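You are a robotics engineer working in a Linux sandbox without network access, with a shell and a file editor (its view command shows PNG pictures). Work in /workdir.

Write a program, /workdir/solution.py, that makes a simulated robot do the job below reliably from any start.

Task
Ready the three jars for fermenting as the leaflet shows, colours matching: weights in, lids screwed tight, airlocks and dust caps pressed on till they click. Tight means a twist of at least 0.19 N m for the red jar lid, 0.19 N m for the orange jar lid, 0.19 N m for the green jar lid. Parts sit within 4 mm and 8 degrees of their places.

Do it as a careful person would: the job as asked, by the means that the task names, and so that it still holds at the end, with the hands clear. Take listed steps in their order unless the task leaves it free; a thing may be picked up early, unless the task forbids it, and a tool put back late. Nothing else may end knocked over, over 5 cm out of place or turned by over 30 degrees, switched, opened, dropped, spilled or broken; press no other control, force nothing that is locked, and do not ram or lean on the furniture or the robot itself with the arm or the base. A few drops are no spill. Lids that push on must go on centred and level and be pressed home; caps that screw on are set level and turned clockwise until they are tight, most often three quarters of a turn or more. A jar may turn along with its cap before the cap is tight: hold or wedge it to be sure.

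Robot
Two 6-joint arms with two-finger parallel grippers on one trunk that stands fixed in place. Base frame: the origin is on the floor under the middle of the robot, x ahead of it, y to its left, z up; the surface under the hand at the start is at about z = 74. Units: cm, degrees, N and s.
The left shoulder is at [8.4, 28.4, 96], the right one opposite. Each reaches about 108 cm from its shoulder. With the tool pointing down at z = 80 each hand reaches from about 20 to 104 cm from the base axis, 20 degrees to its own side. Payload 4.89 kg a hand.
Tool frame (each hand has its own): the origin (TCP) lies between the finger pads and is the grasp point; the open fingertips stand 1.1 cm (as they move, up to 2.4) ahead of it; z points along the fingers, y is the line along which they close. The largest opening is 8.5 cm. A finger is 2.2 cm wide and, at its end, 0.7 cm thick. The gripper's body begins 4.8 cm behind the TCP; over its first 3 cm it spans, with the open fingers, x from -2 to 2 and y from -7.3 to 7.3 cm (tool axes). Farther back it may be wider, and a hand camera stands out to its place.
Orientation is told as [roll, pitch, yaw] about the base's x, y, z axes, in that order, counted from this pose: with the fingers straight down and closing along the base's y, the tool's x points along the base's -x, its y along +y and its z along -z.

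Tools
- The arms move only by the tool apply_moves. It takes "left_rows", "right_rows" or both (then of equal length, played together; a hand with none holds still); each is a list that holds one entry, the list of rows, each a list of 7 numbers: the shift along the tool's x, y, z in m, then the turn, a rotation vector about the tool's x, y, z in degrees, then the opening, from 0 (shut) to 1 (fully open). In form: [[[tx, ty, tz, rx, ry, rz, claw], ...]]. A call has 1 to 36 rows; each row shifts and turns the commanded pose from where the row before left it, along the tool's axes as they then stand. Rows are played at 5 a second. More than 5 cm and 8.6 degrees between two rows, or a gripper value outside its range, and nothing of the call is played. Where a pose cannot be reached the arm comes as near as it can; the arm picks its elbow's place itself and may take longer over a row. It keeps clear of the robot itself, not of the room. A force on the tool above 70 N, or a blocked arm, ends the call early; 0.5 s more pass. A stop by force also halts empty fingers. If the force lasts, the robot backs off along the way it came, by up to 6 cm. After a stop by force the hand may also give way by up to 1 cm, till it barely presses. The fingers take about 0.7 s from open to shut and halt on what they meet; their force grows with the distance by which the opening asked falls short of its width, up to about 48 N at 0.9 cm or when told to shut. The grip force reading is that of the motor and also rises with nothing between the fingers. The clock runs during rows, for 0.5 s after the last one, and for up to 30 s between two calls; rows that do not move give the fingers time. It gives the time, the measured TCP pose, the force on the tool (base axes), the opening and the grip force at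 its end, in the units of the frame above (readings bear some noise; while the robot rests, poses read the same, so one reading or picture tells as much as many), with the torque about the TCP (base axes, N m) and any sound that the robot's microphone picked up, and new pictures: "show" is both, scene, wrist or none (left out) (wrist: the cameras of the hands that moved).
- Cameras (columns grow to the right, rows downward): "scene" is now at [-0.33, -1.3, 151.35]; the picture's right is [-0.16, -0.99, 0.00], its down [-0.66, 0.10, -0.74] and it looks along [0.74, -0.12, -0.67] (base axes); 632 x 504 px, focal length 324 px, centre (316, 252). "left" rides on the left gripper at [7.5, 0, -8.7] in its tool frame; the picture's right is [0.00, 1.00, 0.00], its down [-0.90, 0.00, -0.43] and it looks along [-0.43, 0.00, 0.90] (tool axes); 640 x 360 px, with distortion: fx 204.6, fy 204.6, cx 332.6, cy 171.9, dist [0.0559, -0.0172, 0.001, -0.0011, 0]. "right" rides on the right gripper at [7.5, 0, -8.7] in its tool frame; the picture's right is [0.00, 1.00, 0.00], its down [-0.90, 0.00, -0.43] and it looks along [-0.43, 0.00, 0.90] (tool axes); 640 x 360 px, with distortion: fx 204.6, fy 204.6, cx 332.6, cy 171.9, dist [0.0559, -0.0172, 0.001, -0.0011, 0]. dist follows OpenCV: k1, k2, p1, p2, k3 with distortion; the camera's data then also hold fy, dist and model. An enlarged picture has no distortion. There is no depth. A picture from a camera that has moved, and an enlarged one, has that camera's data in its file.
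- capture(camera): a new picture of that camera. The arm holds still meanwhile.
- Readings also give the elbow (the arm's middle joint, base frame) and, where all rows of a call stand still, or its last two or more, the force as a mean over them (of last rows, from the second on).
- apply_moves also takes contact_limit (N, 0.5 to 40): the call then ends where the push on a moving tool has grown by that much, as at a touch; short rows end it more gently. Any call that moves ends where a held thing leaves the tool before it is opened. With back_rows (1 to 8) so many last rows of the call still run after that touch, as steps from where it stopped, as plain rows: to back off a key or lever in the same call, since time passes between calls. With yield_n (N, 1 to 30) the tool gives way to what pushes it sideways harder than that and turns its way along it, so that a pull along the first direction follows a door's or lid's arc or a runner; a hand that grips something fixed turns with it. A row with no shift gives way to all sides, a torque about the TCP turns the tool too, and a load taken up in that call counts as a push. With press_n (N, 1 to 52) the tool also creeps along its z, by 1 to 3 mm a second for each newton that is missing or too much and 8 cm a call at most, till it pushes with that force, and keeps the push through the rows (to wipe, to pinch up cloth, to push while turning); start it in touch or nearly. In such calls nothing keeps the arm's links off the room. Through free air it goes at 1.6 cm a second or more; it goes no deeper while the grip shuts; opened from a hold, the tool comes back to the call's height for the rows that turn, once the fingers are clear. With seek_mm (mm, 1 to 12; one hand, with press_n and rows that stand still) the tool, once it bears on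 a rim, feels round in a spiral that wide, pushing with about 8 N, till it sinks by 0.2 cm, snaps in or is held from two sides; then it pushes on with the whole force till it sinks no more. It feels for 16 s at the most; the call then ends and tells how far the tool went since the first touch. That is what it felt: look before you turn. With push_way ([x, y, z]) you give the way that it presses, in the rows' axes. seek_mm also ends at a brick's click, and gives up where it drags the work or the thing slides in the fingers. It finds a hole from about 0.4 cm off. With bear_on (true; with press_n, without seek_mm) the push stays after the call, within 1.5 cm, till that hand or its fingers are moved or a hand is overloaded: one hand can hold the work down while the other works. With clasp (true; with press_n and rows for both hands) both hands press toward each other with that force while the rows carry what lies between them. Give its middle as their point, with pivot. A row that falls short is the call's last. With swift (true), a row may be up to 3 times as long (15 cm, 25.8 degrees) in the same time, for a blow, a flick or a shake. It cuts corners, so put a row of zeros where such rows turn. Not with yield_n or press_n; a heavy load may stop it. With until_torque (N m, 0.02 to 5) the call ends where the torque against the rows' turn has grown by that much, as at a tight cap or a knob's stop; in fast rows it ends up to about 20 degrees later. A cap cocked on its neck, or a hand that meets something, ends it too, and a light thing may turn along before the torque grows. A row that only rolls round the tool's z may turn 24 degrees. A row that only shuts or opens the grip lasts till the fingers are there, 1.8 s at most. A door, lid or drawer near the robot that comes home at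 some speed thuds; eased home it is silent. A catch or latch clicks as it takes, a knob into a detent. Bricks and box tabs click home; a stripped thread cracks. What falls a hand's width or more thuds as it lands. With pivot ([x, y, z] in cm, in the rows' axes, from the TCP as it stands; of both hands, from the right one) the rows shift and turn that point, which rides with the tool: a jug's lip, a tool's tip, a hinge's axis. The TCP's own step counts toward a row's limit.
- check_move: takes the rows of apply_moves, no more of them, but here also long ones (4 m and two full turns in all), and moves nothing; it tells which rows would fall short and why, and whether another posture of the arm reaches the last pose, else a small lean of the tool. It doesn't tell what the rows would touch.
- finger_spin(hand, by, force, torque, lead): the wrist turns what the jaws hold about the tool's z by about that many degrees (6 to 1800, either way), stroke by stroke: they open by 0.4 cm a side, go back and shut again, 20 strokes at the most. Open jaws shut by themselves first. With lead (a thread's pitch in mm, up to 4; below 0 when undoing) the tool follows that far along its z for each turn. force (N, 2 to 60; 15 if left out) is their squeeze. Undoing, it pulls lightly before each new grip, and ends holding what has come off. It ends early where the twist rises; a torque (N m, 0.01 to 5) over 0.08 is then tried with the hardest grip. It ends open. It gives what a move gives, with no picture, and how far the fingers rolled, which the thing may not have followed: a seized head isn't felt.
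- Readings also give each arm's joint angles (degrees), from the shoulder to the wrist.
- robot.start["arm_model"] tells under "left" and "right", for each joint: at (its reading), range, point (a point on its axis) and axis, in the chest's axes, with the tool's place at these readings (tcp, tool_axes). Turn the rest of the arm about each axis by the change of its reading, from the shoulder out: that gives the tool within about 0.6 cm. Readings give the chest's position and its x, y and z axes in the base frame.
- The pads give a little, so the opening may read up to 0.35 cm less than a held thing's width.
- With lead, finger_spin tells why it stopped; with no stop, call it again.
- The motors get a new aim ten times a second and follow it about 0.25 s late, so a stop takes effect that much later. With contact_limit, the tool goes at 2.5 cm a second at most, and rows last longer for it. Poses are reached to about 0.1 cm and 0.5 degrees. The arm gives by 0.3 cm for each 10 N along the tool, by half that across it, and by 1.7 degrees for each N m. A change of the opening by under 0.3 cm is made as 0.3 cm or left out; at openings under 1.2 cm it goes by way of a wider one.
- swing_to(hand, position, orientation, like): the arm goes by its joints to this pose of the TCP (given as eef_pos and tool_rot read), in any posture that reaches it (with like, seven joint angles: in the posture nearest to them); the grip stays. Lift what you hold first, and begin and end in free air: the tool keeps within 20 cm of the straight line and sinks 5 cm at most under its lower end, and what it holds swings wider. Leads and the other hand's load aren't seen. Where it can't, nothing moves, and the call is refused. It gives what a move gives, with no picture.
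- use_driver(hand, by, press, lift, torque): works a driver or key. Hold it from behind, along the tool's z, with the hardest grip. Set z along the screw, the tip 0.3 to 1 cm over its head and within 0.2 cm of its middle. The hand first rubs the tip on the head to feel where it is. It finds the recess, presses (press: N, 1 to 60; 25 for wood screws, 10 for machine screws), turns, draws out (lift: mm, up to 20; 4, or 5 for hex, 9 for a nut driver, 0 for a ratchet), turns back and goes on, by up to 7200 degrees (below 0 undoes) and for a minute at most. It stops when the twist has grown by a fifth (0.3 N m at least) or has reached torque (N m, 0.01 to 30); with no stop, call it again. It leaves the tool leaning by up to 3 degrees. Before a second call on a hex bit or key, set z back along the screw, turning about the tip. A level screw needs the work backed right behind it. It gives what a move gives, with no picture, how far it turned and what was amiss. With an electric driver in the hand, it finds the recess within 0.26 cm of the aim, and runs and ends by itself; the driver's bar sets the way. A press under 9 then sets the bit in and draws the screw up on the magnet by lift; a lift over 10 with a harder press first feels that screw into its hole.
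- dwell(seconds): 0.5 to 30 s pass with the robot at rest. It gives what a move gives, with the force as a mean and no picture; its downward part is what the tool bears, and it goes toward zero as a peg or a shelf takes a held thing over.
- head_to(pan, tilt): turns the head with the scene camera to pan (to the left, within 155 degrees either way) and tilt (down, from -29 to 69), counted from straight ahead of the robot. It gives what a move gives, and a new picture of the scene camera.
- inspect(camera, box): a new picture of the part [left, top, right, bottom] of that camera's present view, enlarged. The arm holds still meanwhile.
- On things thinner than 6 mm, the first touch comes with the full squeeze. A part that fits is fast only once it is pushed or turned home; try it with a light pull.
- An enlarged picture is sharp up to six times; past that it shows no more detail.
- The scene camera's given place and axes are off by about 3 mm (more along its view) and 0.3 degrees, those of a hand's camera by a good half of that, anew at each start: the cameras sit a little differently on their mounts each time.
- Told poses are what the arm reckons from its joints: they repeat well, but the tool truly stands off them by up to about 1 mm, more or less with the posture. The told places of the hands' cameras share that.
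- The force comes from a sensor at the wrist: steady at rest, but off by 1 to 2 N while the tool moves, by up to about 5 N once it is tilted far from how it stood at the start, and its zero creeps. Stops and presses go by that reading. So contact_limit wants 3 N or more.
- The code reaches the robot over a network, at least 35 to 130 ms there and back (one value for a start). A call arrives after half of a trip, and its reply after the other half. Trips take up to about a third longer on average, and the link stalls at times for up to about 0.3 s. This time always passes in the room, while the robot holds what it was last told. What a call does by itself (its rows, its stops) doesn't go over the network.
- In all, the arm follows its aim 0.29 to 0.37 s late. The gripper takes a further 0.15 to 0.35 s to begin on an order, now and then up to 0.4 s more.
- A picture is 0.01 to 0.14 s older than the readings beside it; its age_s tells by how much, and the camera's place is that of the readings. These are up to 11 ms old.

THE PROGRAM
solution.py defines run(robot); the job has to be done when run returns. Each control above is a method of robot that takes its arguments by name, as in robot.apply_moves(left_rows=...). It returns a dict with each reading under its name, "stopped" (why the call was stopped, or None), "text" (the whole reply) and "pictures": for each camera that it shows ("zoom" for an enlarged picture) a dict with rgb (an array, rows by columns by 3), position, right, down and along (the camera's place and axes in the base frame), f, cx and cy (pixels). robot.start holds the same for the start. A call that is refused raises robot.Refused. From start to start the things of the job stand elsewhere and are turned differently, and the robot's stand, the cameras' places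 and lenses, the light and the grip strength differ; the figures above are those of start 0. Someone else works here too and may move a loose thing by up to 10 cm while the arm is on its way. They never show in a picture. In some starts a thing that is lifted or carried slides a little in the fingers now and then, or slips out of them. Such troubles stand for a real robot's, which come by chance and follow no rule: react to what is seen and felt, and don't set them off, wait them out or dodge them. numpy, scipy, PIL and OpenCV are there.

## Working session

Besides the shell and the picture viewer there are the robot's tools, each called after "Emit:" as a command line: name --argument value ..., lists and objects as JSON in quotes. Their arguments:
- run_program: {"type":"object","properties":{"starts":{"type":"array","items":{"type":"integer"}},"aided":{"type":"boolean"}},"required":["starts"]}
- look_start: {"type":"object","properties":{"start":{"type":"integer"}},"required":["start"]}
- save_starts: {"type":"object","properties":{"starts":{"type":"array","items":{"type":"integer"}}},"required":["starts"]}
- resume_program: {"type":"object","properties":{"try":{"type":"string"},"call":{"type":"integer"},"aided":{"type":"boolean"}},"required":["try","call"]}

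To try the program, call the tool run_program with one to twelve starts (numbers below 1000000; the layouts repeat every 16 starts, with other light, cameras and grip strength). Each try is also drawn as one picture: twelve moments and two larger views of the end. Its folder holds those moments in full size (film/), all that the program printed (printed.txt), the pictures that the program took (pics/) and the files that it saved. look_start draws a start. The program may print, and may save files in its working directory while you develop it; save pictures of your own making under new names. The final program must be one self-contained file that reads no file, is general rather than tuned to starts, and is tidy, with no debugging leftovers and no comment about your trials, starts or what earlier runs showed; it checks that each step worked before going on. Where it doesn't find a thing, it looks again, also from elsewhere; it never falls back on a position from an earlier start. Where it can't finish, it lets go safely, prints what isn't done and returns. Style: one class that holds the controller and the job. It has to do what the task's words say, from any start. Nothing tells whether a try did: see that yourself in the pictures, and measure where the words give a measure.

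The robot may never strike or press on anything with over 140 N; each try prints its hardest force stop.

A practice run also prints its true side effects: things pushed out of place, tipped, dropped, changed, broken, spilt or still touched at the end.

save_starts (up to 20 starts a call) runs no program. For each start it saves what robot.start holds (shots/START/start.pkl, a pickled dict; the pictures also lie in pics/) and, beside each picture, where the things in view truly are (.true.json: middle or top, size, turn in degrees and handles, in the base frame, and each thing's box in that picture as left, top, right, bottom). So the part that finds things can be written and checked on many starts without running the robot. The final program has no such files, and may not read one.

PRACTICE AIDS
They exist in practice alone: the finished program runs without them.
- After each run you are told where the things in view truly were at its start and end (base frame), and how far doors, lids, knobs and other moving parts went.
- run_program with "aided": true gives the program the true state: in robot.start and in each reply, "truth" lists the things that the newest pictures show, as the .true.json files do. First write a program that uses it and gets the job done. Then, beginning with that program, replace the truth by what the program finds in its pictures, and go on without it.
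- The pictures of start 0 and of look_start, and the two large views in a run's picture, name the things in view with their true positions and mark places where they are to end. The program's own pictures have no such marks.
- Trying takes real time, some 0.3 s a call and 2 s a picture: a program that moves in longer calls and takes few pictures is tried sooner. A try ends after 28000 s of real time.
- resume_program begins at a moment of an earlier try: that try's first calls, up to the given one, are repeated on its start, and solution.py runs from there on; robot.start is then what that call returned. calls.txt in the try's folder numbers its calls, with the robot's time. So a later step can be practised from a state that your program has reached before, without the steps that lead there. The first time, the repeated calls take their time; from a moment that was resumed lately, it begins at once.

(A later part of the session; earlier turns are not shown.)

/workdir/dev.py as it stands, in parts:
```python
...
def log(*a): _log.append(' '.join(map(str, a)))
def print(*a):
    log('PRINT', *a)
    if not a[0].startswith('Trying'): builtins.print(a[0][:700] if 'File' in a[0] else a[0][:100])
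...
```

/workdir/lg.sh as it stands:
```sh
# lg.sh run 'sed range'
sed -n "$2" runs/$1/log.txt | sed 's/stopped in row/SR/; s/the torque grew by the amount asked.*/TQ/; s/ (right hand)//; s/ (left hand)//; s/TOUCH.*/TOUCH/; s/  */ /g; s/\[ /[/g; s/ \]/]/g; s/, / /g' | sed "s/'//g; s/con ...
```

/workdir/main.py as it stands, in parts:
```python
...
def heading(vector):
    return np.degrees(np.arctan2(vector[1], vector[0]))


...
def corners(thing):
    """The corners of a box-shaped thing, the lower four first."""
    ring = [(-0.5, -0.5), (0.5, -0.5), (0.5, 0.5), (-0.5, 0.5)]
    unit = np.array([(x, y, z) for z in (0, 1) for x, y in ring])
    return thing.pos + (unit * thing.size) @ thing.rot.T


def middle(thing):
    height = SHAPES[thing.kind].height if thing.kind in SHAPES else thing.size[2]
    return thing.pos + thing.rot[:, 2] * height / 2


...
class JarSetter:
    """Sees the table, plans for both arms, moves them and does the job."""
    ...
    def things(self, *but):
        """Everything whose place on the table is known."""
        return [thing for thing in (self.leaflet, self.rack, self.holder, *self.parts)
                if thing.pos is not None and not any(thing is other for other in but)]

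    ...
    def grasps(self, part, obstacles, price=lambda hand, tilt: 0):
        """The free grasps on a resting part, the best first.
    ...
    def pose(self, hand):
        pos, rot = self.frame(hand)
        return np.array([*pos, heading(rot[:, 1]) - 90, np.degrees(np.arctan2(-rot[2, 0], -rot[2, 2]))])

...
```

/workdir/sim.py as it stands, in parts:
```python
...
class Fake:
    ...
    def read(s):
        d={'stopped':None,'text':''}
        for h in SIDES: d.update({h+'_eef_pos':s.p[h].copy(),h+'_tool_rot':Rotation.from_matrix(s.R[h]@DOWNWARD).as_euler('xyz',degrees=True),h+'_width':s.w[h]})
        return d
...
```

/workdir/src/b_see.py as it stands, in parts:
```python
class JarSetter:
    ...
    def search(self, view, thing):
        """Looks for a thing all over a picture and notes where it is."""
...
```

Emit:
run_program --starts '[71,56,57,58,59,60,61,62,63,64,65,66]' --aided true

```text
start 71: the program ran to its end; ended at 700 s after 351 calls; force stops 0; side effects: none; picture: runs/021_start71/film.png
truly, at the start (base frame, cm): jar holder middle [90.2, -7.0, 75.4], turned 89.0 degrees; radish jar middle [87.1, 44.3, 79.2], turned 86.0 degrees; pickling weight middle [79.4, -8.9, 75.1], turned -88.0 degrees; carrot jar middle [76.7, 22.7, 79.2], turned 179.0 degrees; pickling weight middle [77.3, -1.5, 75.1], turned 7.0 degrees; bean jar middle [73.5, 13.7, 79.2], turned -136.0 degrees; pickling weight middle [77.3, 4.8, 75.1], turned 6.0 degrees; red jar lid middle [70.3, -47.4, 74.9], turned 32.0 degrees; red airlock middle [96.0, -27.0, 75.6], turned 79.0 degrees; red dust cap middle [69.2, -26.3, 74.7], turned -29.0 degrees; orange jar lid middle [78.3, -25.5, 74.9], turned 143.0 degrees; orange airlock middle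 [82.9, -48.9, 75.6], turned 93.0 degrees; orange dust cap middle [69.5, -8.8, 74.7], turned -145.0 degrees; green jar lid middle [101.4, -42.7, 74.9], turned 82.0 degrees; green airlock middle [69.2, -34.4, 75.6], turned -172.0 degrees; green dust cap middle [86.4, 17.6, 74.7], turned -121.0 degrees
truly, at the end (base frame, cm): jar holder middle [86.9, -6.5, 75.4], turned 101.0 degrees; radish jar middle [88.5, -14.7, 80.0], turned 18.0 degrees; pickling weight middle [87.1, -6.6, 83.5], turned 113.0 degrees; carrot jar middle [87.1, -6.5, 80.0], turned 35.0 degrees; pickling weight middle [88.5, -14.6, 83.5], turned -31.0 degrees; bean jar middle [85.5, 1.9, 80.0], turned -96.0 degrees; pickling weight middle [85.5, 1.9, 83.5], turned 61.0 degrees; red jar lid middle [88.5, -14.7, 85.0], turned -103.0 degrees; red airlock middle [88.5, -14.7, 88.5], turned -173.0 degrees; red dust cap middle [88.5, -14.7, 91.7], turned -118.0 degrees; orange jar lid middle [87.1, -6.5, 85.0], turned 156.0 degrees; orange airlock middle [87.1, -6.5, 88.5], turned -165.0 degrees; orange dust cap middle [87.1, -6.5, 91.7], turned 91.0 degrees; green jar lid middle [85.5, 1.9, 85.0], turned 69.0 degrees; green airlock middle [85.5, 1.9, 88.5], turned -180.0 degrees; green dust cap middle [85.5, 1.9, 91.7], turned -121.0 degrees
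real 892s cpu 22s mishaps 0 slips 0 {'red': 'jwlac', 'orange': 'jwlac', 'green': 'jwlac'}

start 56: the program ran to its end; ended at 635 s after 326 calls; force stops 0; side effects: none; picture: runs/021_start56/film.png
truly, at the start (base frame, cm): jar holder middle [86.9, -3.3, 75.4], turned -88.0 degrees; radish jar middle [77.1, 2.7, 79.2], turned 2.0 degrees; pickling weight middle [88.7, 19.7, 75.1], turned -46.0 degrees; carrot jar middle [94.5, 43.0, 79.2], turned -33.0 degrees; pickling weight middle [98.4, 8.1, 75.1], turned 57.0 degrees; bean jar middle [76.3, 11.3, 79.2], turned 149.0 degrees; pickling weight middle [78.0, 32.0, 75.1], turned 21.0 degrees; red jar lid middle [91.1, -50.2, 74.9], turned -70.0 degrees; red airlock middle [97.2, -4.9, 75.6], turned 110.0 degrees; red dust cap middle [66.0, -18.3, 74.7], turned -60.0 degrees; orange jar lid middle [78.4, -27.2, 74.9], turned 51.0 degrees; orange airlock middle [99.2, -32.5, 75.6], turned 126.0 degrees; orange dust cap middle [66.7, -28.8, 74.7], turned -17.0 degrees; green jar lid middle [98.0, -19.9, 74.9], turned -117.0 degrees; green airlock middle [77.4, -16.1, 75.6], turned 67.0 degrees; green dust cap middle [69.2, -0.3, 74.7], turned 73.0 degrees
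truly, at the end (base frame, cm): jar holder middle [86.6, -4.3, 75.4], turned -89.0 degrees; radish jar middle [86.6, 4.4, 80.0], turned 60.0 degrees; pickling weight middle [87.0, -12.6, 83.5], turned -79.0 degrees; carrot jar middle [86.8, -4.1, 80.0], turned -110.0 degrees; pickling weight middle [86.8, -4.1, 83.5], turned -22.0 degrees; bean jar middle [87.0, -12.6, 80.0], turned -154.0 degrees; pickling weight middle [86.7, 4.6, 83.5], turned 89.0 degrees; red jar lid middle [86.6, 4.4, 85.0], turned -153.0 degrees; red airlock middle [96.9, -11.8, 75.6], turned -166.0 degrees; red dust cap middle [66.0, -18.3, 74.7], turned -60.0 degrees; orange jar lid middle [86.8, -4.1, 85.0], turned -95.0 degrees; orange airlock middle [86.8, -4.1, 88.5], turned -180.0 degrees; orange dust cap middle [66.7, -28.8, 74.7], turned -17.0 degrees; green jar lid middle [87.0, -12.6, 85.0], turned 36.0 degrees; green airlock middle [87.0, -12.6, 88.5], turned -171.0 degrees; green dust cap middle [69.2, -0.3, 74.7], turned 73.0 degrees
Giving up: no hand can get at the red airlock. Not done: red cap, orange cap, green cap, red airlock
real 796s cpu 20s mishaps 15 slips 0 {'red': 'jwl', 'orange': 'jwla', 'green': 'jwla'}

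start 57: the program ran to its end; ended at 579 s after 323 calls; force stops 0; side effects: none; picture: runs/021_start57/film.png
truly, at the start (base frame, cm): jar holder middle [83.2, -23.9, 75.4], turned -86.0 degrees; radish jar middle [102.5, 5.3, 79.2], turned -95.0 degrees; pickling weight middle [70.2, -1.6, 75.1], turned 61.0 degrees; carrot jar middle [79.7, 9.2, 79.2], turned 86.0 degrees; pickling weight middle [70.0, -21.3, 75.1], turned -16.0 degrees; bean jar middle [92.3, -0.6, 79.2], turned -157.0 degrees; pickling weight middle [83.4, 18.0, 75.1], turned -20.0 degrees; red jar lid middle [82.6, -56.4, 74.9], turned -176.0 degrees; red airlock middle [104.5, -45.3, 75.6], turned -143.0 degrees; red dust cap middle [76.8, -5.5, 74.7], turned -176.0 degrees; orange jar lid middle [80.3, -69.3, 74.9], turned 137.0 degrees; orange airlock middle [72.6, -34.1, 75.6], turned 95.0 degrees; orange dust cap middle [97.6, -37.5, 74.7], turned 69.0 degrees; green jar lid middle [69.9, -43.9, 74.9], turned -28.0 degrees; green airlock middle [95.1, -23.7, 75.6], turned 83.0 degrees; green dust cap middle [65.9, -28.5, 74.7], turned -177.0 degrees
truly, at the end (base frame, cm): jar holder middle [83.3, -23.8, 75.4], turned -86.0 degrees; radish jar middle [82.7, -15.2, 80.0], turned -136.0 degrees; pickling weight middle [83.4, -23.7, 83.5], turned 44.0 degrees; carrot jar middle [83.4, -23.7, 80.0], turned 68.0 degrees; pickling weight middle [84.0, -32.1, 83.5], turned -15.0 degrees; bean jar middle [84.0, -32.1, 80.0], turned 114.0 degrees; pickling weight middle [82.7, -15.2, 83.5], turned -31.0 degrees; red jar lid middle [82.7, -15.2, 85.0], turned 152.0 degrees; red airlock middle [82.7, -15.2, 88.5], turned 179.0 degrees; red dust cap middle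 [82.7, -15.2, 91.7], turned -147.0 degrees; orange jar lid middle [83.4, -23.7, 85.0], turned 9.0 degrees; orange airlock middle [83.4, -23.7, 88.5], turned -165.0 degrees; orange dust cap middle [83.4, -23.7, 91.7], turned 69.0 degrees; green jar lid middle [84.0, -32.1, 85.0], turned 172.0 degrees; green airlock middle [84.0, -32.1, 88.5], turned -172.0 degrees; green dust cap middle [84.0, -32.1, 91.7], turned -178.0 degrees
real 784s cpu 13s mishaps 0 slips 0 {'red': 'jwlac', 'orange': 'jwlac', 'green': 'jwlac'}

start 58: the program ran to its end; ended at 621 s after 324 calls; force stops 0; side effects: none; picture: runs/021_start58/film.png
truly, at the start (base frame, cm): jar holder middle [85.6, -4.4, 75.4], turned -89.0 degrees; radish jar middle [81.5, 31.9, 79.2], turned 137.0 degrees; pickling weight middle [66.7, -1.7, 75.1], turned 55.0 degrees; carrot jar middle [70.6, 19.7, 79.2], turned 125.0 degrees; pickling weight middle [100.0, 25.3, 75.1], turned -119.0 degrees; bean jar middle [86.3, 19.6, 79.2], turned -73.0 degrees; pickling weight middle [66.4, 8.5, 75.1], turned -94.0 degrees; red jar lid middle [70.8, -48.8, 74.9], turned -91.0 degrees; red airlock middle [81.4, -26.3, 75.6], turned 110.0 degrees; red dust cap middle [66.5, -12.4, 74.7], turned -152.0 degrees; orange jar lid middle [97.6, 2.6, 74.9], turned 111.0 degrees; orange airlock middle [68.0, -31.6, 75.6], turned 170.0 degrees; orange dust cap middle [69.3, -22.7, 74.7], turned -103.0 degrees; green jar lid middle [79.1, -41.4, 74.9], turned 176.0 degrees; green airlock middle [75.8, -6.1, 75.6], turned -9.0 degrees; green dust cap middle [94.7, -17.5, 74.7], turned -133.0 degrees
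truly, at the end (base frame, cm): jar holder middle [85.7, -4.4, 75.4], turned -89.0 degrees; radish jar middle [85.6, 4.0, 80.0], turned 177.0 degrees; pickling weight middle [85.9, -12.7, 83.5], turned 50.0 degrees; carrot jar middle [85.8, -4.3, 80.0], turned 57.0 degrees; pickling weight middle [85.9, -4.3, 83.5], turned 172.0 degrees; bean jar middle [85.9, -12.7, 80.0], turned -63.0 degrees; pickling weight middle [85.6, 4.0, 83.5], turned -40.0 degrees; red jar lid middle [85.6, 4.0, 85.0], turned -147.0 degrees; red airlock middle [85.6, 4.0, 88.5], turned -180.0 degrees; red dust cap middle [85.6, 4.0, 91.7], turned -47.0 degrees; orange jar lid middle [85.8, -4.3, 85.0], turned 18.0 degrees; orange airlock middle [85.8, -4.3, 88.5], turned -172.0 degrees; orange dust cap middle [85.8, -4.3, 91.7], turned 152.0 degrees; green jar lid middle [85.9, -12.7, 85.0], turned 43.0 degrees; green airlock middle [85.9, -12.7, 88.5], turned 171.0 degrees; green dust cap middle [85.9, -12.7, 91.7], turned 153.0 degrees
real 826s cpu 15s mishaps 0 slips 0 {'red': 'jwlac', 'orange': 'jwlac', 'green': 'jwlac'}

start 59: the program ran to its end; ended at 679 s after 361 calls; force stops 0; side effects: none; picture: runs/021_start59/film.png
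truly, at the start (base frame, cm): jar holder middle [89.7, -0.7, 75.4], turned -129.0 degrees; radish jar middle [66.7, 18.2, 79.2], turned -73.0 degrees; pickling weight middle [72.2, 7.1, 75.1], turned -92.0 degrees; carrot jar middle [74.8, 36.8, 79.2], turned -101.0 degrees; pickling weight middle [82.9, 24.2, 75.1], turned 2.0 degrees; bean jar middle [96.4, 26.1, 79.2], turned -108.0 degrees; pickling weight middle [94.3, 43.2, 75.1], turned 22.0 degrees; red jar lid middle [79.7, -27.9, 74.9], turned -114.0 degrees; red airlock middle [72.3, -44.5, 75.6], turned 75.0 degrees; red dust cap middle [80.9, 16.9, 74.7], turned -87.0 degrees; orange jar lid middle [103.4, -35.8, 74.9], turned -120.0 degrees; orange airlock middle [92.3, -32.2, 78.1], turned -85.0 degrees; orange dust cap middle [80.1, -40.9, 74.7], turned 157.0 degrees; green jar lid middle [72.0, -54.2, 74.9], turned 158.0 degrees; green airlock middle [91.1, -49.3, 75.6], turned 122.0 degrees; green dust cap middle [70.4, -19.9, 74.7], turned -39.0 degrees
truly, at the end (base frame, cm): jar holder middle [84.3, 0.7, 75.4], turned -117.0 degrees; radish jar middle [88.3, 8.3, 80.0], turned -8.0 degrees; pickling weight middle [80.6, -6.8, 83.5], turned -114.0 degrees; carrot jar middle [84.5, 0.8, 80.0], turned -58.0 degrees; pickling weight middle [88.3, 8.2, 83.5], turned 66.0 degrees; bean jar middle [80.6, -6.7, 80.0], turned 125.0 degrees; pickling weight middle [84.6, 0.7, 83.5], turned 106.0 degrees; red jar lid middle [88.3, 8.3, 85.0], turned -12.0 degrees; red airlock middle [88.3, 8.3, 88.5], turned 150.0 degrees; red dust cap middle [88.3, 8.3, 91.7], turned -87.0 degrees; orange jar lid middle [84.5, 0.8, 85.0], turned 152.0 degrees; orange airlock middle [84.5, 0.8, 88.5], turned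 -86.0 degrees; orange dust cap middle [84.5, 0.8, 91.7], turned 155.0 degrees; green jar lid middle [80.6, -6.7, 85.0], turned 140.0 degrees; green airlock middle [80.6, -6.7, 88.5], turned -180.0 degrees; green dust cap middle [80.6, -6.7, 91.7], turned -48.0 degrees
real 906s cpu 13s mishaps 0 slips 0 {'red': 'jwlac', 'orange': 'jwlac', 'green': 'jwlac'}

start 60: the program ran to its end; ended at 729 s after 378 calls; force stops 0; side effects: none; picture: runs/021_start60/film.png
truly, at the start (base frame, cm): jar holder middle [87.0, -15.0, 75.4], turned -90.0 degrees; radish jar middle [74.1, 3.4, 79.2], turned 61.0 degrees; pickling weight middle [66.9, -5.3, 75.1], turned 100.0 degrees; carrot jar middle [85.3, 3.0, 79.2], turned 104.0 degrees; pickling weight middle [94.8, 2.9, 75.1], turned 2.0 degrees; bean jar middle [74.8, 13.1, 79.2], turned 149.0 degrees; pickling weight middle [84.1, 21.6, 75.1], turned 96.0 degrees; red jar lid middle [79.2, -44.2, 74.9], turned -110.0 degrees; red airlock middle [72.4, -32.9, 75.6], turned 178.0 degrees; red dust cap middle [98.7, -10.8, 74.7], turned -12.0 degrees; orange jar lid middle [74.7, -19.9, 74.9], turned 164.0 degrees; orange airlock middle [97.8, -46.9, 75.6], turned -155.0 degrees; orange dust cap middle [96.6, -22.5, 74.7], turned -65.0 degrees; green jar lid middle [66.3, -23.3, 74.9], turned -172.0 degrees; green airlock middle [69.3, -43.3, 75.6], turned -16.0 degrees; green dust cap middle [73.9, -8.1, 74.7], turned 104.0 degrees
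truly, at the end (base frame, cm): jar holder middle [87.1, -15.0, 75.4], turned -90.0 degrees; radish jar middle [87.3, -6.4, 80.0], turned -8.0 degrees; pickling weight middle [87.3, -23.4, 83.5], turned 54.0 degrees; carrot jar middle [87.3, -15.0, 80.0], turned 169.0 degrees; pickling weight middle [87.4, -6.4, 83.5], turned -107.0 degrees; bean jar middle [87.3, -23.4, 80.0], turned 82.0 degrees; pickling weight middle [87.4, -15.0, 83.5], turned 85.0 degrees; red jar lid middle [87.3, -6.4, 85.0], turned -94.0 degrees; red airlock middle [87.3, -6.4, 88.5], turned -179.0 degrees; red dust cap middle [87.3, -6.4, 91.7], turned 153.0 degrees; orange jar lid middle [87.3, -15.0, 85.0], turned 112.0 degrees; orange airlock middle [87.3, -15.0, 88.5], turned 180.0 degrees; orange dust cap middle [87.3, -15.0, 91.7], turned -110.0 degrees; green jar lid middle [87.3, -23.4, 85.0], turned 39.0 degrees; green airlock middle [87.3, -23.4, 88.5], turned -175.0 degrees; green dust cap middle [87.3, -23.4, 91.7], turned 105.0 degrees
real 946s cpu 19s mishaps 2 slips 1 {'red': 'jwlac', 'orange': 'jwlac', 'green': 'jwlac'}

start 61: the program ran to its end; ended at 690 s after 335 calls; force stops 0; side effects: none; picture: runs/021_start61/film.png
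truly, at the start (base frame, cm): jar holder middle [87.0, -15.0, 75.4], turned -90.0 degrees; radish jar middle [94.8, 16.1, 79.2], turned 21.0 degrees; pickling weight middle [71.7, -2.9, 75.1], turned -136.0 degrees; carrot jar middle [72.3, 20.4, 79.2], turned -8.0 degrees; pickling weight middle [82.3, 5.8, 75.1], turned -87.0 degrees; bean jar middle [85.9, 14.6, 79.2], turned -124.0 degrees; pickling weight middle [74.0, 32.2, 75.1], turned 16.0 degrees; red jar lid middle [90.3, -57.1, 74.9], turned -5.0 degrees; red airlock middle [105.8, -53.9, 75.6], turned 169.0 degrees; red dust cap middle [67.7, -32.2, 74.7], turned 180.0 degrees; orange jar lid middle [75.7, -30.6, 74.9], turned 119.0 degrees; orange airlock middle [70.3, -41.0, 75.6], turned 84.0 degrees; orange dust cap middle [77.1, -16.3, 74.7], turned 75.0 degrees; green jar lid middle [82.3, -45.3, 74.9], turned -27.0 degrees; green airlock middle [96.4, -18.1, 75.6], turned -44.0 degrees; green dust cap middle [68.7, -10.9, 74.7], turned 159.0 degrees
truly, at the end (base frame, cm): jar holder middle [87.1, -15.0, 75.4], turned -90.0 degrees; radish jar middle [87.3, -6.3, 80.0], turned -96.0 degrees; pickling weight middle [87.3, -23.3, 83.5], turned -142.0 degrees; carrot jar middle [87.3, -14.8, 80.0], turned 8.0 degrees; pickling weight middle [87.3, -14.8, 83.5], turned -100.0 degrees; bean jar middle [87.3, -23.4, 80.0], turned -85.0 degrees; pickling weight middle [87.3, -6.2, 83.5], turned -130.0 degrees; red jar lid middle [87.3, -6.3, 85.0], turned 24.0 degrees; red airlock middle [87.3, -6.3, 88.5], turned -62.0 degrees; red dust cap middle [87.3, -6.3, 91.7], turned 75.0 degrees; orange jar lid middle [87.3, -14.8, 85.0], turned 67.0 degrees; orange airlock middle [87.3, -14.8, 88.5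], turned 180.0 degrees; orange dust cap middle [87.3, -14.8, 91.7], turned 44.0 degrees; green jar lid middle [87.3, -23.4, 85.0], turned -161.0 degrees; green airlock middle [87.3, -23.4, 88.5], turned 176.0 degrees; green dust cap middle [87.3, -23.4, 91.7], turned 158.0 degrees
real 895s cpu 19s mishaps 2 slips 0 {'red': 'jwlac', 'orange': 'jwlac', 'green': 'jwlac'}

start 62: the program ran to its end; ended at 616 s after 347 calls; force stops 0; side effects: none; picture: runs/021_start62/film.png
truly, at the start (base frame, cm): jar holder middle [88.6, -24.0, 75.4], turned -89.0 degrees; radish jar middle [73.6, 10.5, 79.2], turned 37.0 degrees; pickling weight middle [97.8, -35.4, 75.1], turned -64.0 degrees; carrot jar middle [84.3, 2.6, 79.2], turned -136.0 degrees; pickling weight middle [66.9, -9.6, 75.1], turned -75.0 degrees; bean jar middle [76.7, -14.9, 79.2], turned -19.0 degrees; pickling weight middle [93.5, -2.2, 75.1], turned -93.0 degrees; red jar lid middle [67.1, -73.7, 74.9], turned 93.0 degrees; red airlock middle [82.1, -61.3, 75.6], turned -175.0 degrees; red dust cap middle [98.9, -12.0, 74.7], turned 82.0 degrees; orange jar lid middle [82.0, -52.4, 74.9], turned 109.0 degrees; orange airlock middle [67.7, -50.9, 75.6], turned 134.0 degrees; orange dust cap middle [69.4, -38.0, 74.7], turned 127.0 degrees; green jar lid middle [72.1, -63.6, 74.9], turned 1.0 degrees; green airlock middle [68.2, -23.7, 75.6], turned 170.0 degrees; green dust cap middle [68.1, -30.2, 74.7], turned 60.0 degrees
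truly, at the end (base frame, cm): jar holder middle [88.8, -24.0, 75.4], turned -90.0 degrees; radish jar middle [88.9, -15.4, 80.0], turned 34.0 degrees; pickling weight middle [89.0, -15.4, 83.5], turned 172.0 degrees; carrot jar middle [89.0, -23.9, 80.0], turned -169.0 degrees; pickling weight middle [89.0, -32.3, 83.5], turned -88.0 degrees; bean jar middle [89.0, -32.4, 80.0], turned -32.0 degrees; pickling weight middle [89.0, -23.8, 83.5], turned -110.0 degrees; red jar lid middle [88.9, -15.4, 85.0], turned -36.0 degrees; red airlock middle [88.9, -15.4, 88.5], turned 180.0 degrees; red dust cap middle [88.9, -15.4, 91.7], turned -54.0 degrees; orange jar lid middle [89.0, -23.9, 85.0], turned 19.0 degrees; orange airlock middle [89.0, -23.9, 88.5], turned 180.0 degrees; orange dust cap middle [89.0, -23.9, 91.7], turned 82.0 degrees; green jar lid middle [89.0, -32.4, 85.0], turned -142.0 degrees; green airlock middle [89.0, -32.4, 88.5], turned 179.0 degrees; green dust cap middle [89.0, -32.4, 91.7], turned 104.0 degrees
real 821s cpu 14s mishaps 0 slips 0 {'red': 'jwlac', 'orange': 'jwlac', 'green': 'jwlac'}

start 63: the program ran to its end; ended at 705 s after 352 calls; force stops 0; side effects: none; picture: runs/021_start63/film.png
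truly, at the start (base frame, cm): jar holder middle [87.0, 5.0, 75.4], turned -90.0 degrees; radish jar middle [82.5, 24.4, 79.2], turned 129.0 degrees; pickling weight middle [68.2, 33.2, 75.1], turned 17.0 degrees; carrot jar middle [92.7, 33.8, 79.2], turned -39.0 degrees; pickling weight middle [71.8, 13.1, 75.1], turned -44.0 degrees; bean jar middle [96.3, 17.6, 79.2], turned -180.0 degrees; pickling weight middle [75.4, 34.1, 75.1], turned 146.0 degrees; red jar lid middle [78.0, -27.9, 74.9], turned -27.0 degrees; red airlock middle [72.7, -15.2, 75.6], turned -124.0 degrees; red dust cap middle [71.2, 21.3, 74.7], turned 2.0 degrees; orange jar lid middle [78.0, -0.4, 74.9], turned -174.0 degrees; orange airlock middle [95.5, -5.9, 75.6], turned -57.0 degrees; orange dust cap middle [72.0, -36.2, 74.7], turned -141.0 degrees; green jar lid middle [68.0, -24.3, 74.9], turned 14.0 degrees; green airlock middle [79.0, -40.1, 75.6], turned -87.0 degrees; green dust cap middle [69.1, 0.7, 74.7], turned -3.0 degrees
truly, at the end (base frame, cm): jar holder middle [84.4, 0.8, 75.4], turned -91.0 degrees; radish jar middle [84.7, 9.3, 80.0], turned 107.0 degrees; pickling weight middle [84.6, 9.3, 83.5], turned -6.0 degrees; carrot jar middle [84.6, 1.0, 80.0], turned 139.0 degrees; pickling weight middle [84.5, -7.6, 83.5], turned -63.0 degrees; bean jar middle [84.5, -7.5, 80.0], turned 86.0 degrees; pickling weight middle [84.5, 1.0, 83.5], turned 144.0 degrees; red jar lid middle [84.7, 9.3, 85.0], turned -96.0 degrees; red airlock middle [84.7, 9.3, 88.5], turned 180.0 degrees; red dust cap middle [84.7, 9.3, 91.7], turned 47.0 degrees; orange jar lid middle [84.6, 1.0, 85.0], turned 178.0 degrees; orange airlock middle [84.6, 1.0, 88.5], turned -171.0 degrees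; orange dust cap middle [84.6, 1.0, 91.7], turned -137.0 degrees; green jar lid middle [84.5, -7.5, 85.0], turned -148.0 degrees; green airlock middle [84.5, -7.5, 88.5], turned -180.0 degrees; green dust cap middle [84.5, -7.5, 91.7], turned -61.0 degrees
real 922s cpu 22s mishaps 1 slips 0 {'red': 'jwlac', 'orange': 'jwlac', 'green': 'jwlac'}

start 64: the program ran to its end; ended at 735 s after 373 calls; force stops 0; side effects: none; picture: runs/021_start64/film.png
truly, at the start (base frame, cm): jar holder middle [80.0, -9.7, 75.4], turned 6.0 degrees; radish jar middle [105.0, 14.6, 79.2], turned -58.0 degrees; pickling weight middle [70.2, 7.5, 75.1], turned -159.0 degrees; carrot jar middle [83.2, 24.8, 79.2], turned -118.0 degrees; pickling weight middle [91.8, 12.2, 75.1], turned -121.0 degrees; bean jar middle [68.3, 18.0, 79.2], turned 80.0 degrees; pickling weight middle [69.8, 31.4, 75.1], turned -76.0 degrees; red jar lid middle [71.0, -54.6, 74.9], turned 180.0 degrees; red airlock middle [74.7, -23.5, 75.6], turned 126.0 degrees; red dust cap middle [101.2, 6.1, 74.7], turned -79.0 degrees; orange jar lid middle [74.5, -42.5, 74.9], turned -17.0 degrees; orange airlock middle [89.3, -59.1, 75.6], turned -64.0 degrees; orange dust cap middle [86.6, 1.4, 74.7], turned 50.0 degrees; green jar lid middle [67.6, -33.1, 74.9], turned 126.0 degrees; green airlock middle [93.0, -22.0, 75.6], turned -109.0 degrees; green dust cap middle [76.9, -31.8, 74.7], turned -9.0 degrees
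truly, at the end (base frame, cm): jar holder middle [80.1, -9.7, 75.4], turned 6.0 degrees; radish jar middle [71.8, -10.5, 80.0], turned -56.0 degrees; pickling weight middle [71.8, -10.5, 83.5], turned 158.0 degrees; carrot jar middle [80.2, -9.8, 80.0], turned -47.0 degrees; pickling weight middle [88.6, -8.6, 83.5], turned 107.0 degrees; bean jar middle [88.7, -8.7, 80.0], turned 8.0 degrees; pickling weight middle [80.2, -9.7, 83.5], turned -140.0 degrees; red jar lid middle [71.8, -10.5, 85.0], turned 41.0 degrees; red airlock middle [71.8, -10.5, 88.5], turned 171.0 degrees; red dust cap middle [71.8, -10.5, 91.7], turned -64.0 degrees; orange jar lid middle [80.2, -9.8, 85.0], turned -116.0 degrees; orange airlock middle [80.2, -9.8, 88.5], turned -135.0 degrees; orange dust cap middle [80.2, -9.8, 91.7], turned 80.0 degrees; green jar lid middle [88.7, -8.7, 85.0], turned -117.0 degrees; green airlock middle [88.7, -8.7, 88.5], turned -179.0 degrees; green dust cap middle [88.7, -8.7, 91.7], turned -9.0 degrees
real 958s cpu 15s mishaps 0 slips 0 {'red': 'jwlac', 'orange': 'jwlac', 'green': 'jwlac'}

start 65: the program ran to its end; ended at 697 s after 392 calls; force stops 0; side effects: none; picture: runs/021_start65/film.png
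truly, at the start (base frame, cm): jar holder middle [86.8, -10.7, 75.4], turned -92.0 degrees; radish jar middle [74.9, 28.3, 79.2], turned -21.0 degrees; pickling weight middle [80.8, 11.6, 75.1], turned 167.0 degrees; carrot jar middle [84.2, 41.2, 79.2], turned 0.0 degrees; pickling weight middle [98.1, -1.8, 75.1], turned 79.0 degrees; bean jar middle [75.5, -9.7, 79.2], turned -163.0 degrees; pickling weight middle [98.2, 6.0, 75.1], turned -2.0 degrees; red jar lid middle [98.5, -39.7, 74.9], turned -157.0 degrees; red airlock middle [73.8, -33.0, 75.6], turned -70.0 degrees; red dust cap middle [71.6, -1.2, 74.7], turned -143.0 degrees; orange jar lid middle [99.2, -11.6, 74.9], turned -67.0 degrees; orange airlock middle [82.3, -54.2, 75.6], turned -179.0 degrees; orange dust cap middle [82.8, -37.1, 74.7], turned 63.0 degrees; green jar lid middle [68.2, -21.5, 74.9], turned -41.0 degrees; green airlock middle [75.5, -56.8, 75.6], turned -73.0 degrees; green dust cap middle [78.4, 1.4, 74.7], turned -169.0 degrees
truly, at the end (base frame, cm): jar holder middle [85.3, -11.2, 75.4], turned -92.0 degrees; radish jar middle [85.8, -2.7, 80.0], turned -37.0 degrees; pickling weight middle [85.3, -19.5, 83.5], turned 161.0 degrees; carrot jar middle [85.5, -11.1, 80.0], turned -129.0 degrees; pickling weight middle [85.9, -2.8, 83.5], turned -11.0 degrees; bean jar middle [85.2, -19.6, 80.0], turned -168.0 degrees; pickling weight middle [85.4, -11.0, 83.5], turned -26.0 degrees; red jar lid middle [85.8, -2.8, 85.0], turned 152.0 degrees; red airlock middle [85.8, -2.8, 88.5], turned -180.0 degrees; red dust cap middle [85.8, -2.8, 91.7], turned -143.0 degrees; orange jar lid middle [85.5, -11.1, 85.0], turned 170.0 degrees; orange airlock middle [85.5, -11.1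, 88.5], turned 179.0 degrees; orange dust cap middle [85.5, -11.1, 91.7], turned 14.0 degrees; green jar lid middle [85.2, -19.6, 85.0], turned -175.0 degrees; green airlock middle [85.2, -19.6, 88.5], turned -180.0 degrees; green dust cap middle [85.2, -19.6, 91.7], turned 177.0 degrees
real 919s cpu 18s mishaps 0 slips 0 {'red': 'jwlac', 'orange': 'jwlac', 'green': 'jwlac'}

start 66: the program ran to its end; ended at 711 s after 349 calls; force stops 0; side effects: none; picture: runs/021_start66/film.png
truly, at the start (base frame, cm): jar holder middle [86.0, -11.0, 75.4], turned -88.0 degrees; radish jar middle [90.5, 37.1, 79.2], turned -107.0 degrees; pickling weight middle [95.7, 9.6, 75.1], turned 44.0 degrees; carrot jar middle [93.0, 20.3, 79.2], turned -133.0 degrees; pickling weight middle [69.1, 13.1, 75.1], turned -27.0 degrees; bean jar middle [83.6, 21.4, 79.2], turned 116.0 degrees; pickling weight middle [71.3, 24.0, 75.1], turned 47.0 degrees; red jar lid middle [67.5, -45.0, 74.9], turned 40.0 degrees; red airlock middle [95.4, -7.1, 75.6], turned -121.0 degrees; red dust cap middle [65.6, -14.2, 74.7], turned 175.0 degrees; orange jar lid middle [80.8, -32.0, 74.9], turned -115.0 degrees; orange airlock middle [71.8, -36.0, 75.6], turned -179.0 degrees; orange dust cap middle [73.2, -11.3, 74.7], turned -173.0 degrees; green jar lid middle [86.4, -54.8, 74.9], turned -68.0 degrees; green airlock middle [99.9, -45.3, 75.6], turned 156.0 degrees; green dust cap middle [76.2, 4.0, 74.7], turned 131.0 degrees
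truly, at the end (base frame, cm): jar holder middle [86.1, -10.9, 75.4], turned -88.0 degrees; radish jar middle [86.1, -2.5, 80.0], turned -161.0 degrees; pickling weight middle [86.0, -2.4, 83.5], turned -145.0 degrees; carrot jar middle [86.3, -10.8, 80.0], turned 117.0 degrees; pickling weight middle [86.6, -19.4, 83.5], turned -49.0 degrees; bean jar middle [86.6, -19.3, 80.0], turned 65.0 degrees; pickling weight middle [86.4, -10.7, 83.5], turned 11.0 degrees; red jar lid middle [86.1, -2.5, 85.0], turned 23.0 degrees; red airlock middle [86.1, -2.5, 88.5], turned 171.0 degrees; red dust cap middle [86.1, -2.5, 91.7], turned 176.0 degrees; orange jar lid middle [86.3, -10.8, 85.0], turned 156.0 degrees; orange airlock middle [86.3, -10.8, 88.5], turned 180.0 degrees; orange dust cap middle [86.3, -10.8, 91.7], turned 127.0 degrees; green jar lid middle [86.6, -19.3, 85.0], turned 112.0 degrees; green airlock middle [86.6, -19.3, 88.5], turned -166.0 degrees; green dust cap middle [86.6, -19.3, 91.7], turned 131.0 degrees
real 919s cpu 16s mishaps 0 slips 0 {'red': 'jwlac', 'orange': 'jwlac', 'green': 'jwlac'}
```

```bash
cd /workdir; grep -n "TAKE\|PRINT\|ASIDE\|MOUNT" runs/021_start56/log.txt | sed 's/  */ /g' | cut -c1-170; grep -n PRINT runs/021_start6[013]/log.txt
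```

```text
23:TAKE green jar [76.27 11.35 79.25] right [ 76.27 11.35 82.42 -60. 0. ] open 8.3 cost 4.0 direct True
35:MOUNT green jar green
47:TAKE red airlock [97.43 -4.96 75.6 ] left [ 96.61 -3.43 76.69 -45.51 30. ] open 7.3 cost 22.0 direct False
60:PRINT Trying again: the red airlock doesn't lie as the grasp was planned.
62:TAKE red jar [77.14 2.74 79.25] left [77.14 2.74 82.42 -0. 0. ] open 8.3 cost 3.8 direct True
74:MOUNT red jar red
86:TAKE orange jar [94.7 43.44 79.25] left [94.24 43.44 82.3 0. 30. ] open 8.3 cost 9.7 direct True
96:MOUNT orange jar orange
108:TAKE first weight [78.02 32.24 75.1 ] left [78.02 32.24 77.95 -0. 0. ] open 4.2 cost 3.9 direct True
118:MOUNT first weight red
131:TAKE third weight [88.79 19.9 75.1 ] left [88.79 19.9 77.95 0. 0. ] open 4.2 cost 14.1 direct False
141:ASIDE third weight
151:TAKE third weight [77.52 14.98 75.1 ] right [77.52 14.98 77.95 -0. 0. ] open 4.2 cost 4.9 direct True
162:MOUNT third weight green
175:TAKE second weight [98.66 8.18 75.1 ] left [ 98.15 9.07 77.67 -60. 30. ] open 4.2 cost 16.1 direct False
186:ASIDE second weight
196:TAKE second weight [77.51 15. 75.1 ] right [77.51 15. 77.95 -0. 0. ] open 4.2 cost 5.5 direct True
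208:MOUNT second weight orange
220:TAKE orange lid [ 78.33 -27.34 74.95] right [ 78.33 -27.34 76.32 -30. 0. ] open 8.5 cost 4.5 direct True
230:MOUNT orange lid orange
258:TAKE red lid [ 91.11 -50.56 74.95] right [ 90.87 -50.8 76.35 45. 15. ] open 8.5 cost 6.7 direct True
268:MOUNT red lid red
297:TAKE green lid [ 98.1 -20.07 74.95] right [ 97.93 -20.36 76.35 60. 15. ] open 8.5 cost 7.2 direct True
310:MOUNT green lid green
343:TAKE orange airlock [ 99.35 -32.86 75.6 ] right [ 98.33 -31.41 76.69 125.1 -30. ] open 6.0 cost 7.4 direct True
353:MOUNT orange airlock orange
378:TAKE green airlock [ 77.36 -16.28 75.6 ] right [ 77.8 -15.22 76.86 67.25 0. ] open 5.0 cost 16.6 direct False
388:ASIDE green airlock
398:TAKE green airlock [ 77.55 -24.95 75.6 ] right [ 79.33 -24.95 76.69 -0. -30. ] open 6.0 cost 6.5 direct True
408:MOUNT green airlock green
439:PRINT Trying again: no hand can get at the red airlock.
447:PRINT Trying again: no hand can get at the red airlock.
455:PRINT Trying again: no hand can get at the red airlock.
463:PRINT Trying again: no hand can get at the red airlock.
471:PRINT Trying again: no hand can get at the red airlock.
479:PRINT Trying again: no hand can get at the red airlock.
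487:PRINT Trying again: no hand can get at the red airlock.
495:PRINT Trying again: no hand can get at the red airlock.
503:PRINT Trying again: no hand can get at the red airlock.
511:PRINT Trying again: no hand can get at the red airlock.
519:PRINT Trying again: no hand can get at the red airlock.
527:PRINT Trying again: no hand can get at the red airlock.
535:PRINT Trying again: no hand can get at the red airlock.
536:PRINT Giving up: no hand can get at the red airlock. Not done: red cap, orange cap, green cap, red airlock.
runs/021_start60/log.txt:82:PRINT Trying again: the orange jar doesn't lie as the grasp was planned.
runs/021_start60/log.txt:121:PRINT Trying again: the first weight slipped out of the fingers.
runs/021_start61/log.txt:328:PRINT Trying again: the red airlock doesn't lie as the grasp was planned.
runs/021_start61/log.txt:331:PRINT Trying again: the right arm has no free way.
runs/021_start63/log.txt:36:PRINT Trying again: the holder has moved.
```

View /workdir/runs/021_start56/film.png

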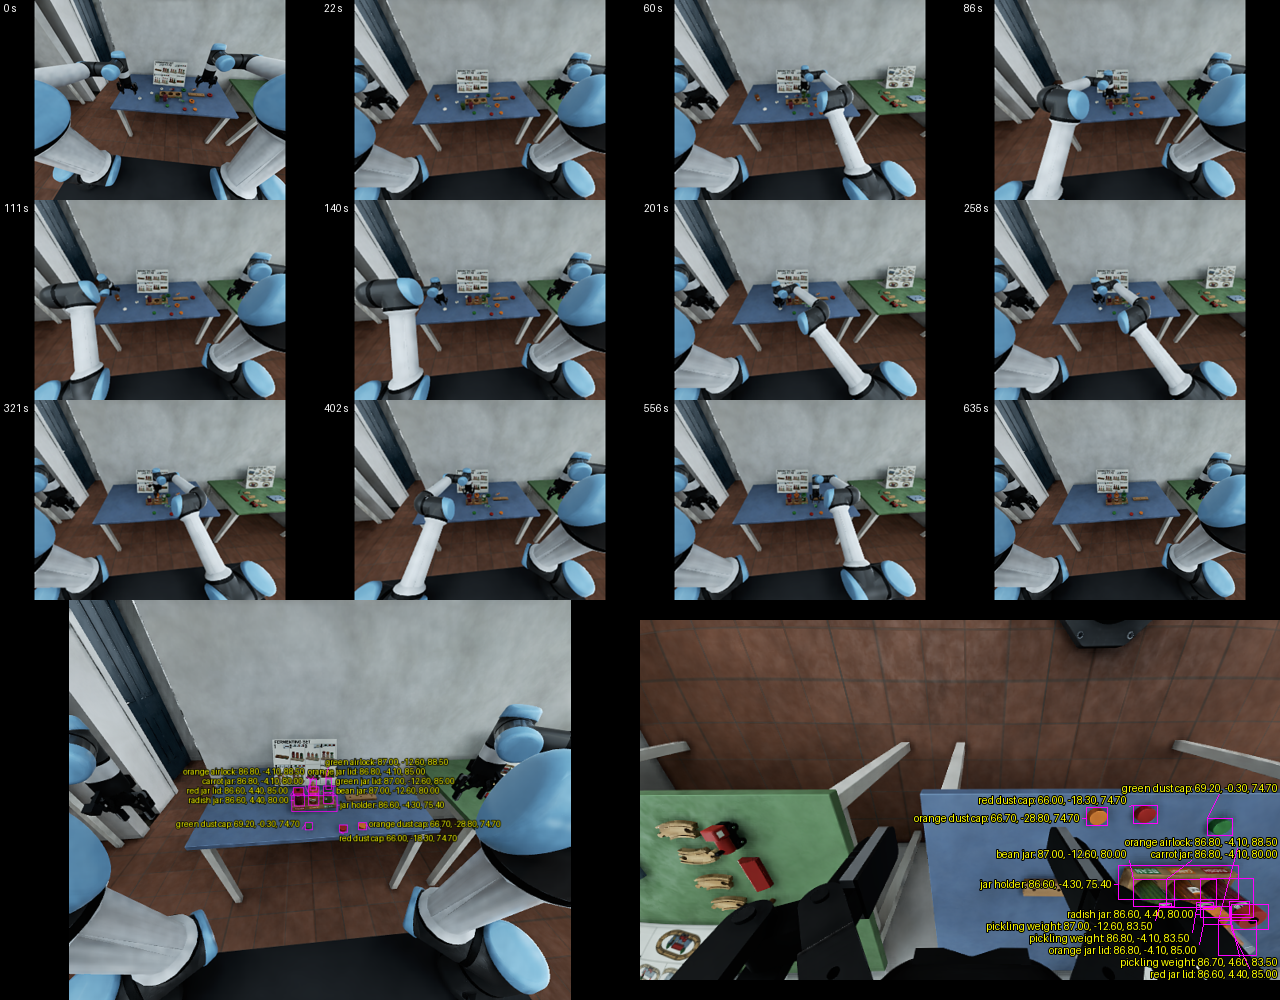

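```bash
cd /workdir && ./lg.sh 021_start56 "46,62p" 170; cat > t18.py <<'EOF'
"""python t18.py RUN MARKINDEX part-name : grasp analysis at a snapshot"""
import sys,pickle,main
from main import *
from sim import Fake
np.set_printoptions(precision=1,suppress=True,linewidth=200)
def load(run,i):
    fits,marks=pickle.load(open(f'runs/{run}/fits.pkl','rb'))
    k=sorted(marks)[i]; me=pickle.loads(marks[k][0]); J=JarSetter(Fake()); vars(J).update(me); return J
if __name__=='__main__':
    J=load(sys.argv[1],int(sys.argv[2])); p=[p for p in J.parts if p.name==sys.argv[3]][0]
    print('part',middle(p),heading(p.rot[:,2]),'leaf',corners(J.leaflet)[:4,:2].tolist(),'holder',J.holder.pos,[len(s) for s in J.stacks.values()])
    for step in (15,5):
        main.TILTS=np.arange(-60.,61,step)
        for name,obs in (('all',J.things(p)),('noleaf',J.things(p,J.leaflet)),('nojars',J.things(p,*sum(J.stacks.values(),[]))),('none',[])):
            g=J.grasps(p,obs); print(step,name,len(g),[(x.hand[0],x.pose[3:],round(x.cost,1),round(x.opening,1)) for x in g[:3]])
EOF
python t18.py 021_start56 2 "red airlock" | sed 's/np.float64//g; s/array//g' | cut -c1-250; python t18.py 021_start56 -1 "red airlock" | sed 's/np.float64//g; s/array//g' | cut -c1-250
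```

```text
ADVANCE jar call 35
TAKE red airlock [97.43 -4.96 75.6] left [96.61 -3.43 76.69 -45.51 30.] open 7.3 cost 22.0 direct False
 #36 t74.2 travel r n19 [48.09 -58.08 107.98 0.3 -0.1] F [0.5 0.1 -0.3] M [-0.01 0.09 0.0] w 6.92 0.0 
 #37 t79.8 travel l n24 [96.62 -3.39 80.81 -45.55 29.8] F [-0.4 1.7 -1.9] M [-0.34 -0.14 -0.1] w 7.32 0.0 
 fit17 z12 refind red airlock q0.10 d[-0.32 -0.1 -0.01] err [0.21 6.74 -0.01] tilt 90.0/90 
 fit18 z12 refind red airlock q0.14 d[-0.09 0.08 -0.01] err [0.64 3.94 -0.01] tilt 90.0/90 
 fit19 z13 find_racked red airlock q0.48 d[-0. -0.21 0.03] err [-6.89 -29.47 2.53] tilt 0.0/90 
 fit20 z13 find_racked red airlock q0.36 d[0.14 -0.05 0.03] err [-6.74 -22.51 2.53] tilt 0.0/90 
 fit21 z13 find_racked red airlock q0.36 d[0.01 -0.17 0.05] err [-6.86 -15.83 2.55] tilt 0.0/90 
 fit22 z13 search red airlock q0.84 d[-0.19 0.33 0.01] err [0.01 -0.21 0.01] tilt 90.0/90 
 fit23 z13 search red airlock q0.85 d[0.03 0.53 0.01] err [-0. -0.21 0.01] tilt 90.0/90 
 fit24 z13 search red airlock q0.38 d[0.28 0.41 -0.02] err [0.31 -0.76 -0.02] tilt 90.0/90 
 fit25 z14 refind red airlock q0.73 d[-0. -0.04 -0.03] err [0.01 -0.26 -0.03] tilt 90.0/90 
 fit26 z14 refind red airlock q0.74 d[-0.05 0.34 -0.04] err [0.02 -0.27 -0.04] tilt 90.0/90 
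PRINT Trying again: the red airlock doesnt lie as the grasp was planned.
ADVANCE jar call 41
TAKE red jar [77.14 2.74 79.25] left [77.14 2.74 82.42 -0. 0.] open 8.3 cost 3.8 direct True
part [ 96.9 -12.1  75.6] 104.22348617333947 leaf [[122.40164570188271, -23.225546883790113], [124.19139330994778, 21.258258063922515], [108.20432570155437, 21.90147678241409], [106.4145780934893, -22.582328165298538]] holder [86.6 -4.3 74. ] [0, 0, 1
15 all 0 []
15 noleaf 0 []
15 nojars 4 [('r', ([79.2, 30. ]), (11.1), (6.3)), ('r', ([-100.8,  -30. ]), (11.2), (6.3)), ('r', ([79.2, 45. ]), (23.2), (6.3))]
15 none 13 [('r', ([79.2, 30. ]), (8.5), (7.3)), ('r', ([-100.8,  -30. ]), (8.7), (7.3)), ('r', ([79.2, 45. ]), (9.4), (7.3))]
5 all 0 []
5 noleaf 0 []
5 nojars 16 [('r', ([79.2, 25. ]), (10.5), (6.3)), ('r', ([-100.8,  -25. ]), (10.6), (6.3)), ('r', ([79.2, 20. ]), (11.1), (6.3))]
5 none 43 [('r', ([79.2, 25. ]), (8.5), (7.3)), ('r', ([79.2, 30. ]), (8.5), (7.3)), ('r', ([-100.8,  -25. ]), (8.6), (7.3))]
part [ 96.9 -11.9  75.6] 103.66918337933342 leaf [[122.40164570188271, -23.225546883790113], [124.19139330994778, 21.258258063922515], [108.20432570155437, 21.90147678241409], [106.4145780934893, -22.582328165298538]] holder [86.5 -4.3 74. ] [3, 4, 4
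15 all 0 []
15 noleaf 0 []
15 nojars 6 [('r', ([78.7, 30. ]), (10.9), (6.3)), ('r', ([-101.3,  -30. ]), (11.1), (6.3)), ('r', ([13.7, 15. ]), (16.0), (8.5))]
15 none 13 [('r', ([78.7, 30. ]), (8.5), (7.3)), ('r', ([-101.3,  -30. ]), (8.7), (7.3)), ('r', ([78.7, 45. ]), (9.4), (7.3))]
5 all 0 []
5 noleaf 0 []
5 nojars 22 [('r', ([78.7, 25. ]), (10.4), (6.3)), ('r', ([-101.3,  -25. ]), (10.5), (6.3)), ('r', ([78.7, 20. ]), (10.9), (6.3))]
5 none 41 [('r', ([78.7, 25. ]), (8.5), (7.3)), ('r', ([78.7, 30. ]), (8.5), (7.3)), ('r', ([-101.3,  -25. ]), (8.6), (7.3))]
```

```bash
cd /workdir && cat > t19.py <<'EOF'
import glob,re,numpy as np
for f in sorted(glob.glob('runs/*/log.txt')):
    L=open(f).read().split('\n')
    if not any('ADVANCE cap' in l for l in L) and not any('Giving' in l for l in L): continue
    out=[];t=0;last=''
    for i,l in enumerate(L):
        m=re.search(r' t([\d.]+) ',l)
        if m: t=float(m[1])
        if l.startswith('TAKE'): last=re.sub(r'\s+',' ',l[5:l.index(']')+1])
        m=re.search(r'refind (\w+ ?\w*) q([\d.]+) d.*err \[(.*?)\]',l)
        if m and 'travel' in L[i-1]:
            e=np.array(m[3].split(),float)
            if np.hypot(*e[:2])>2: out.append(f"t{t:.0f} {m[1]} {last if m[1] in last else ''} d{(-e[:2]).round(1).tolist()}")
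    print(f.split('/')[1],sum('slipped' in l for l in L),out)
EOF
python t19.py | cut -c1-200
```

```text
012_start5 0 []
013_start17 0 []
013_start20 1 ['t23 green jar green jar [78. 30.17 79.25] d[2.0, -6.1]']
013_start27 0 []
014_start16 0 []
014_start18 1 ['t59 green jar green jar [83.43 21.38 79.25] d[1.0, 7.4]']
014_start19 0 ['t450 green airlock green airlock [ 97.55 -27.74 75.6 ] d[-1.1, -9.2]']
014_start20 1 []
014_start21 0 []
014_start22 0 []
014_start23 0 ['t172 third weight third weight [77.36 -1.43 75.1 ] d[-0.0, 6.2]']
014_start24 0 []
014_start25 0 []
014_start26 0 []
014_start27 0 ['t630 orange airlock orange airlock [88.27 -8.01 75.6 ] d[4.1, -24.2]']
014_start28 0 []
016_start29 0 []
016_start30 0 ['t19 green jar green jar [ 76.7 -14.83 79.25] d[-0.8, -7.4]', 't612 red lid red lid [84.73 10.75 74.95] d[-4.7, -3.3]', 't640 red lid red lid [84.88 11.04 74.95] d[-4.8, -3.6]', 't696 r
016_start31 0 []
016_start33 0 []
016_start36 0 []
016_start41 0 ['t74 red jar red jar [102.25 5.28 79.25] d[-5.6, 7.9]']
016_start42 0 ['t709 green cap green cap [ 75.03 -15.03 74.7 ] d[-6.2, 3.9]']
016_start43 0 []
020_start44 0 []
020_start45 0 []
020_start46 0 []
020_start47 0 []
020_start48 0 []
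020_start49 0 []
020_start50 0 []
020_start51 0 []
020_start52 0 ['t352 orange lid orange lid [ 70.16 -35.33 74.95] d[0.9, -8.8]']
020_start53 0 []
020_start54 0 []
020_start55 0 []
021_start56 0 ['t80 red airlock red airlock [97.43 -4.96 75.6 ] d[-0.2, -6.7]']
021_start57 0 []
021_start58 0 []
021_start59 0 []
021_start60 1 ['t94 orange jar orange jar [85.01 2.86 79.25] d[-2.2, 7.1]']
021_start61 0 ['t478 red airlock red airlock [106.11 -54.1 75.6 ] d[2.6, -9.0]']
021_start62 0 []
021_start63 0 ['t55 holder  d[-2.2, -4.2]']
021_start64 0 []
021_start65 0 []
021_start66 0 []
021_start71 0 []
```

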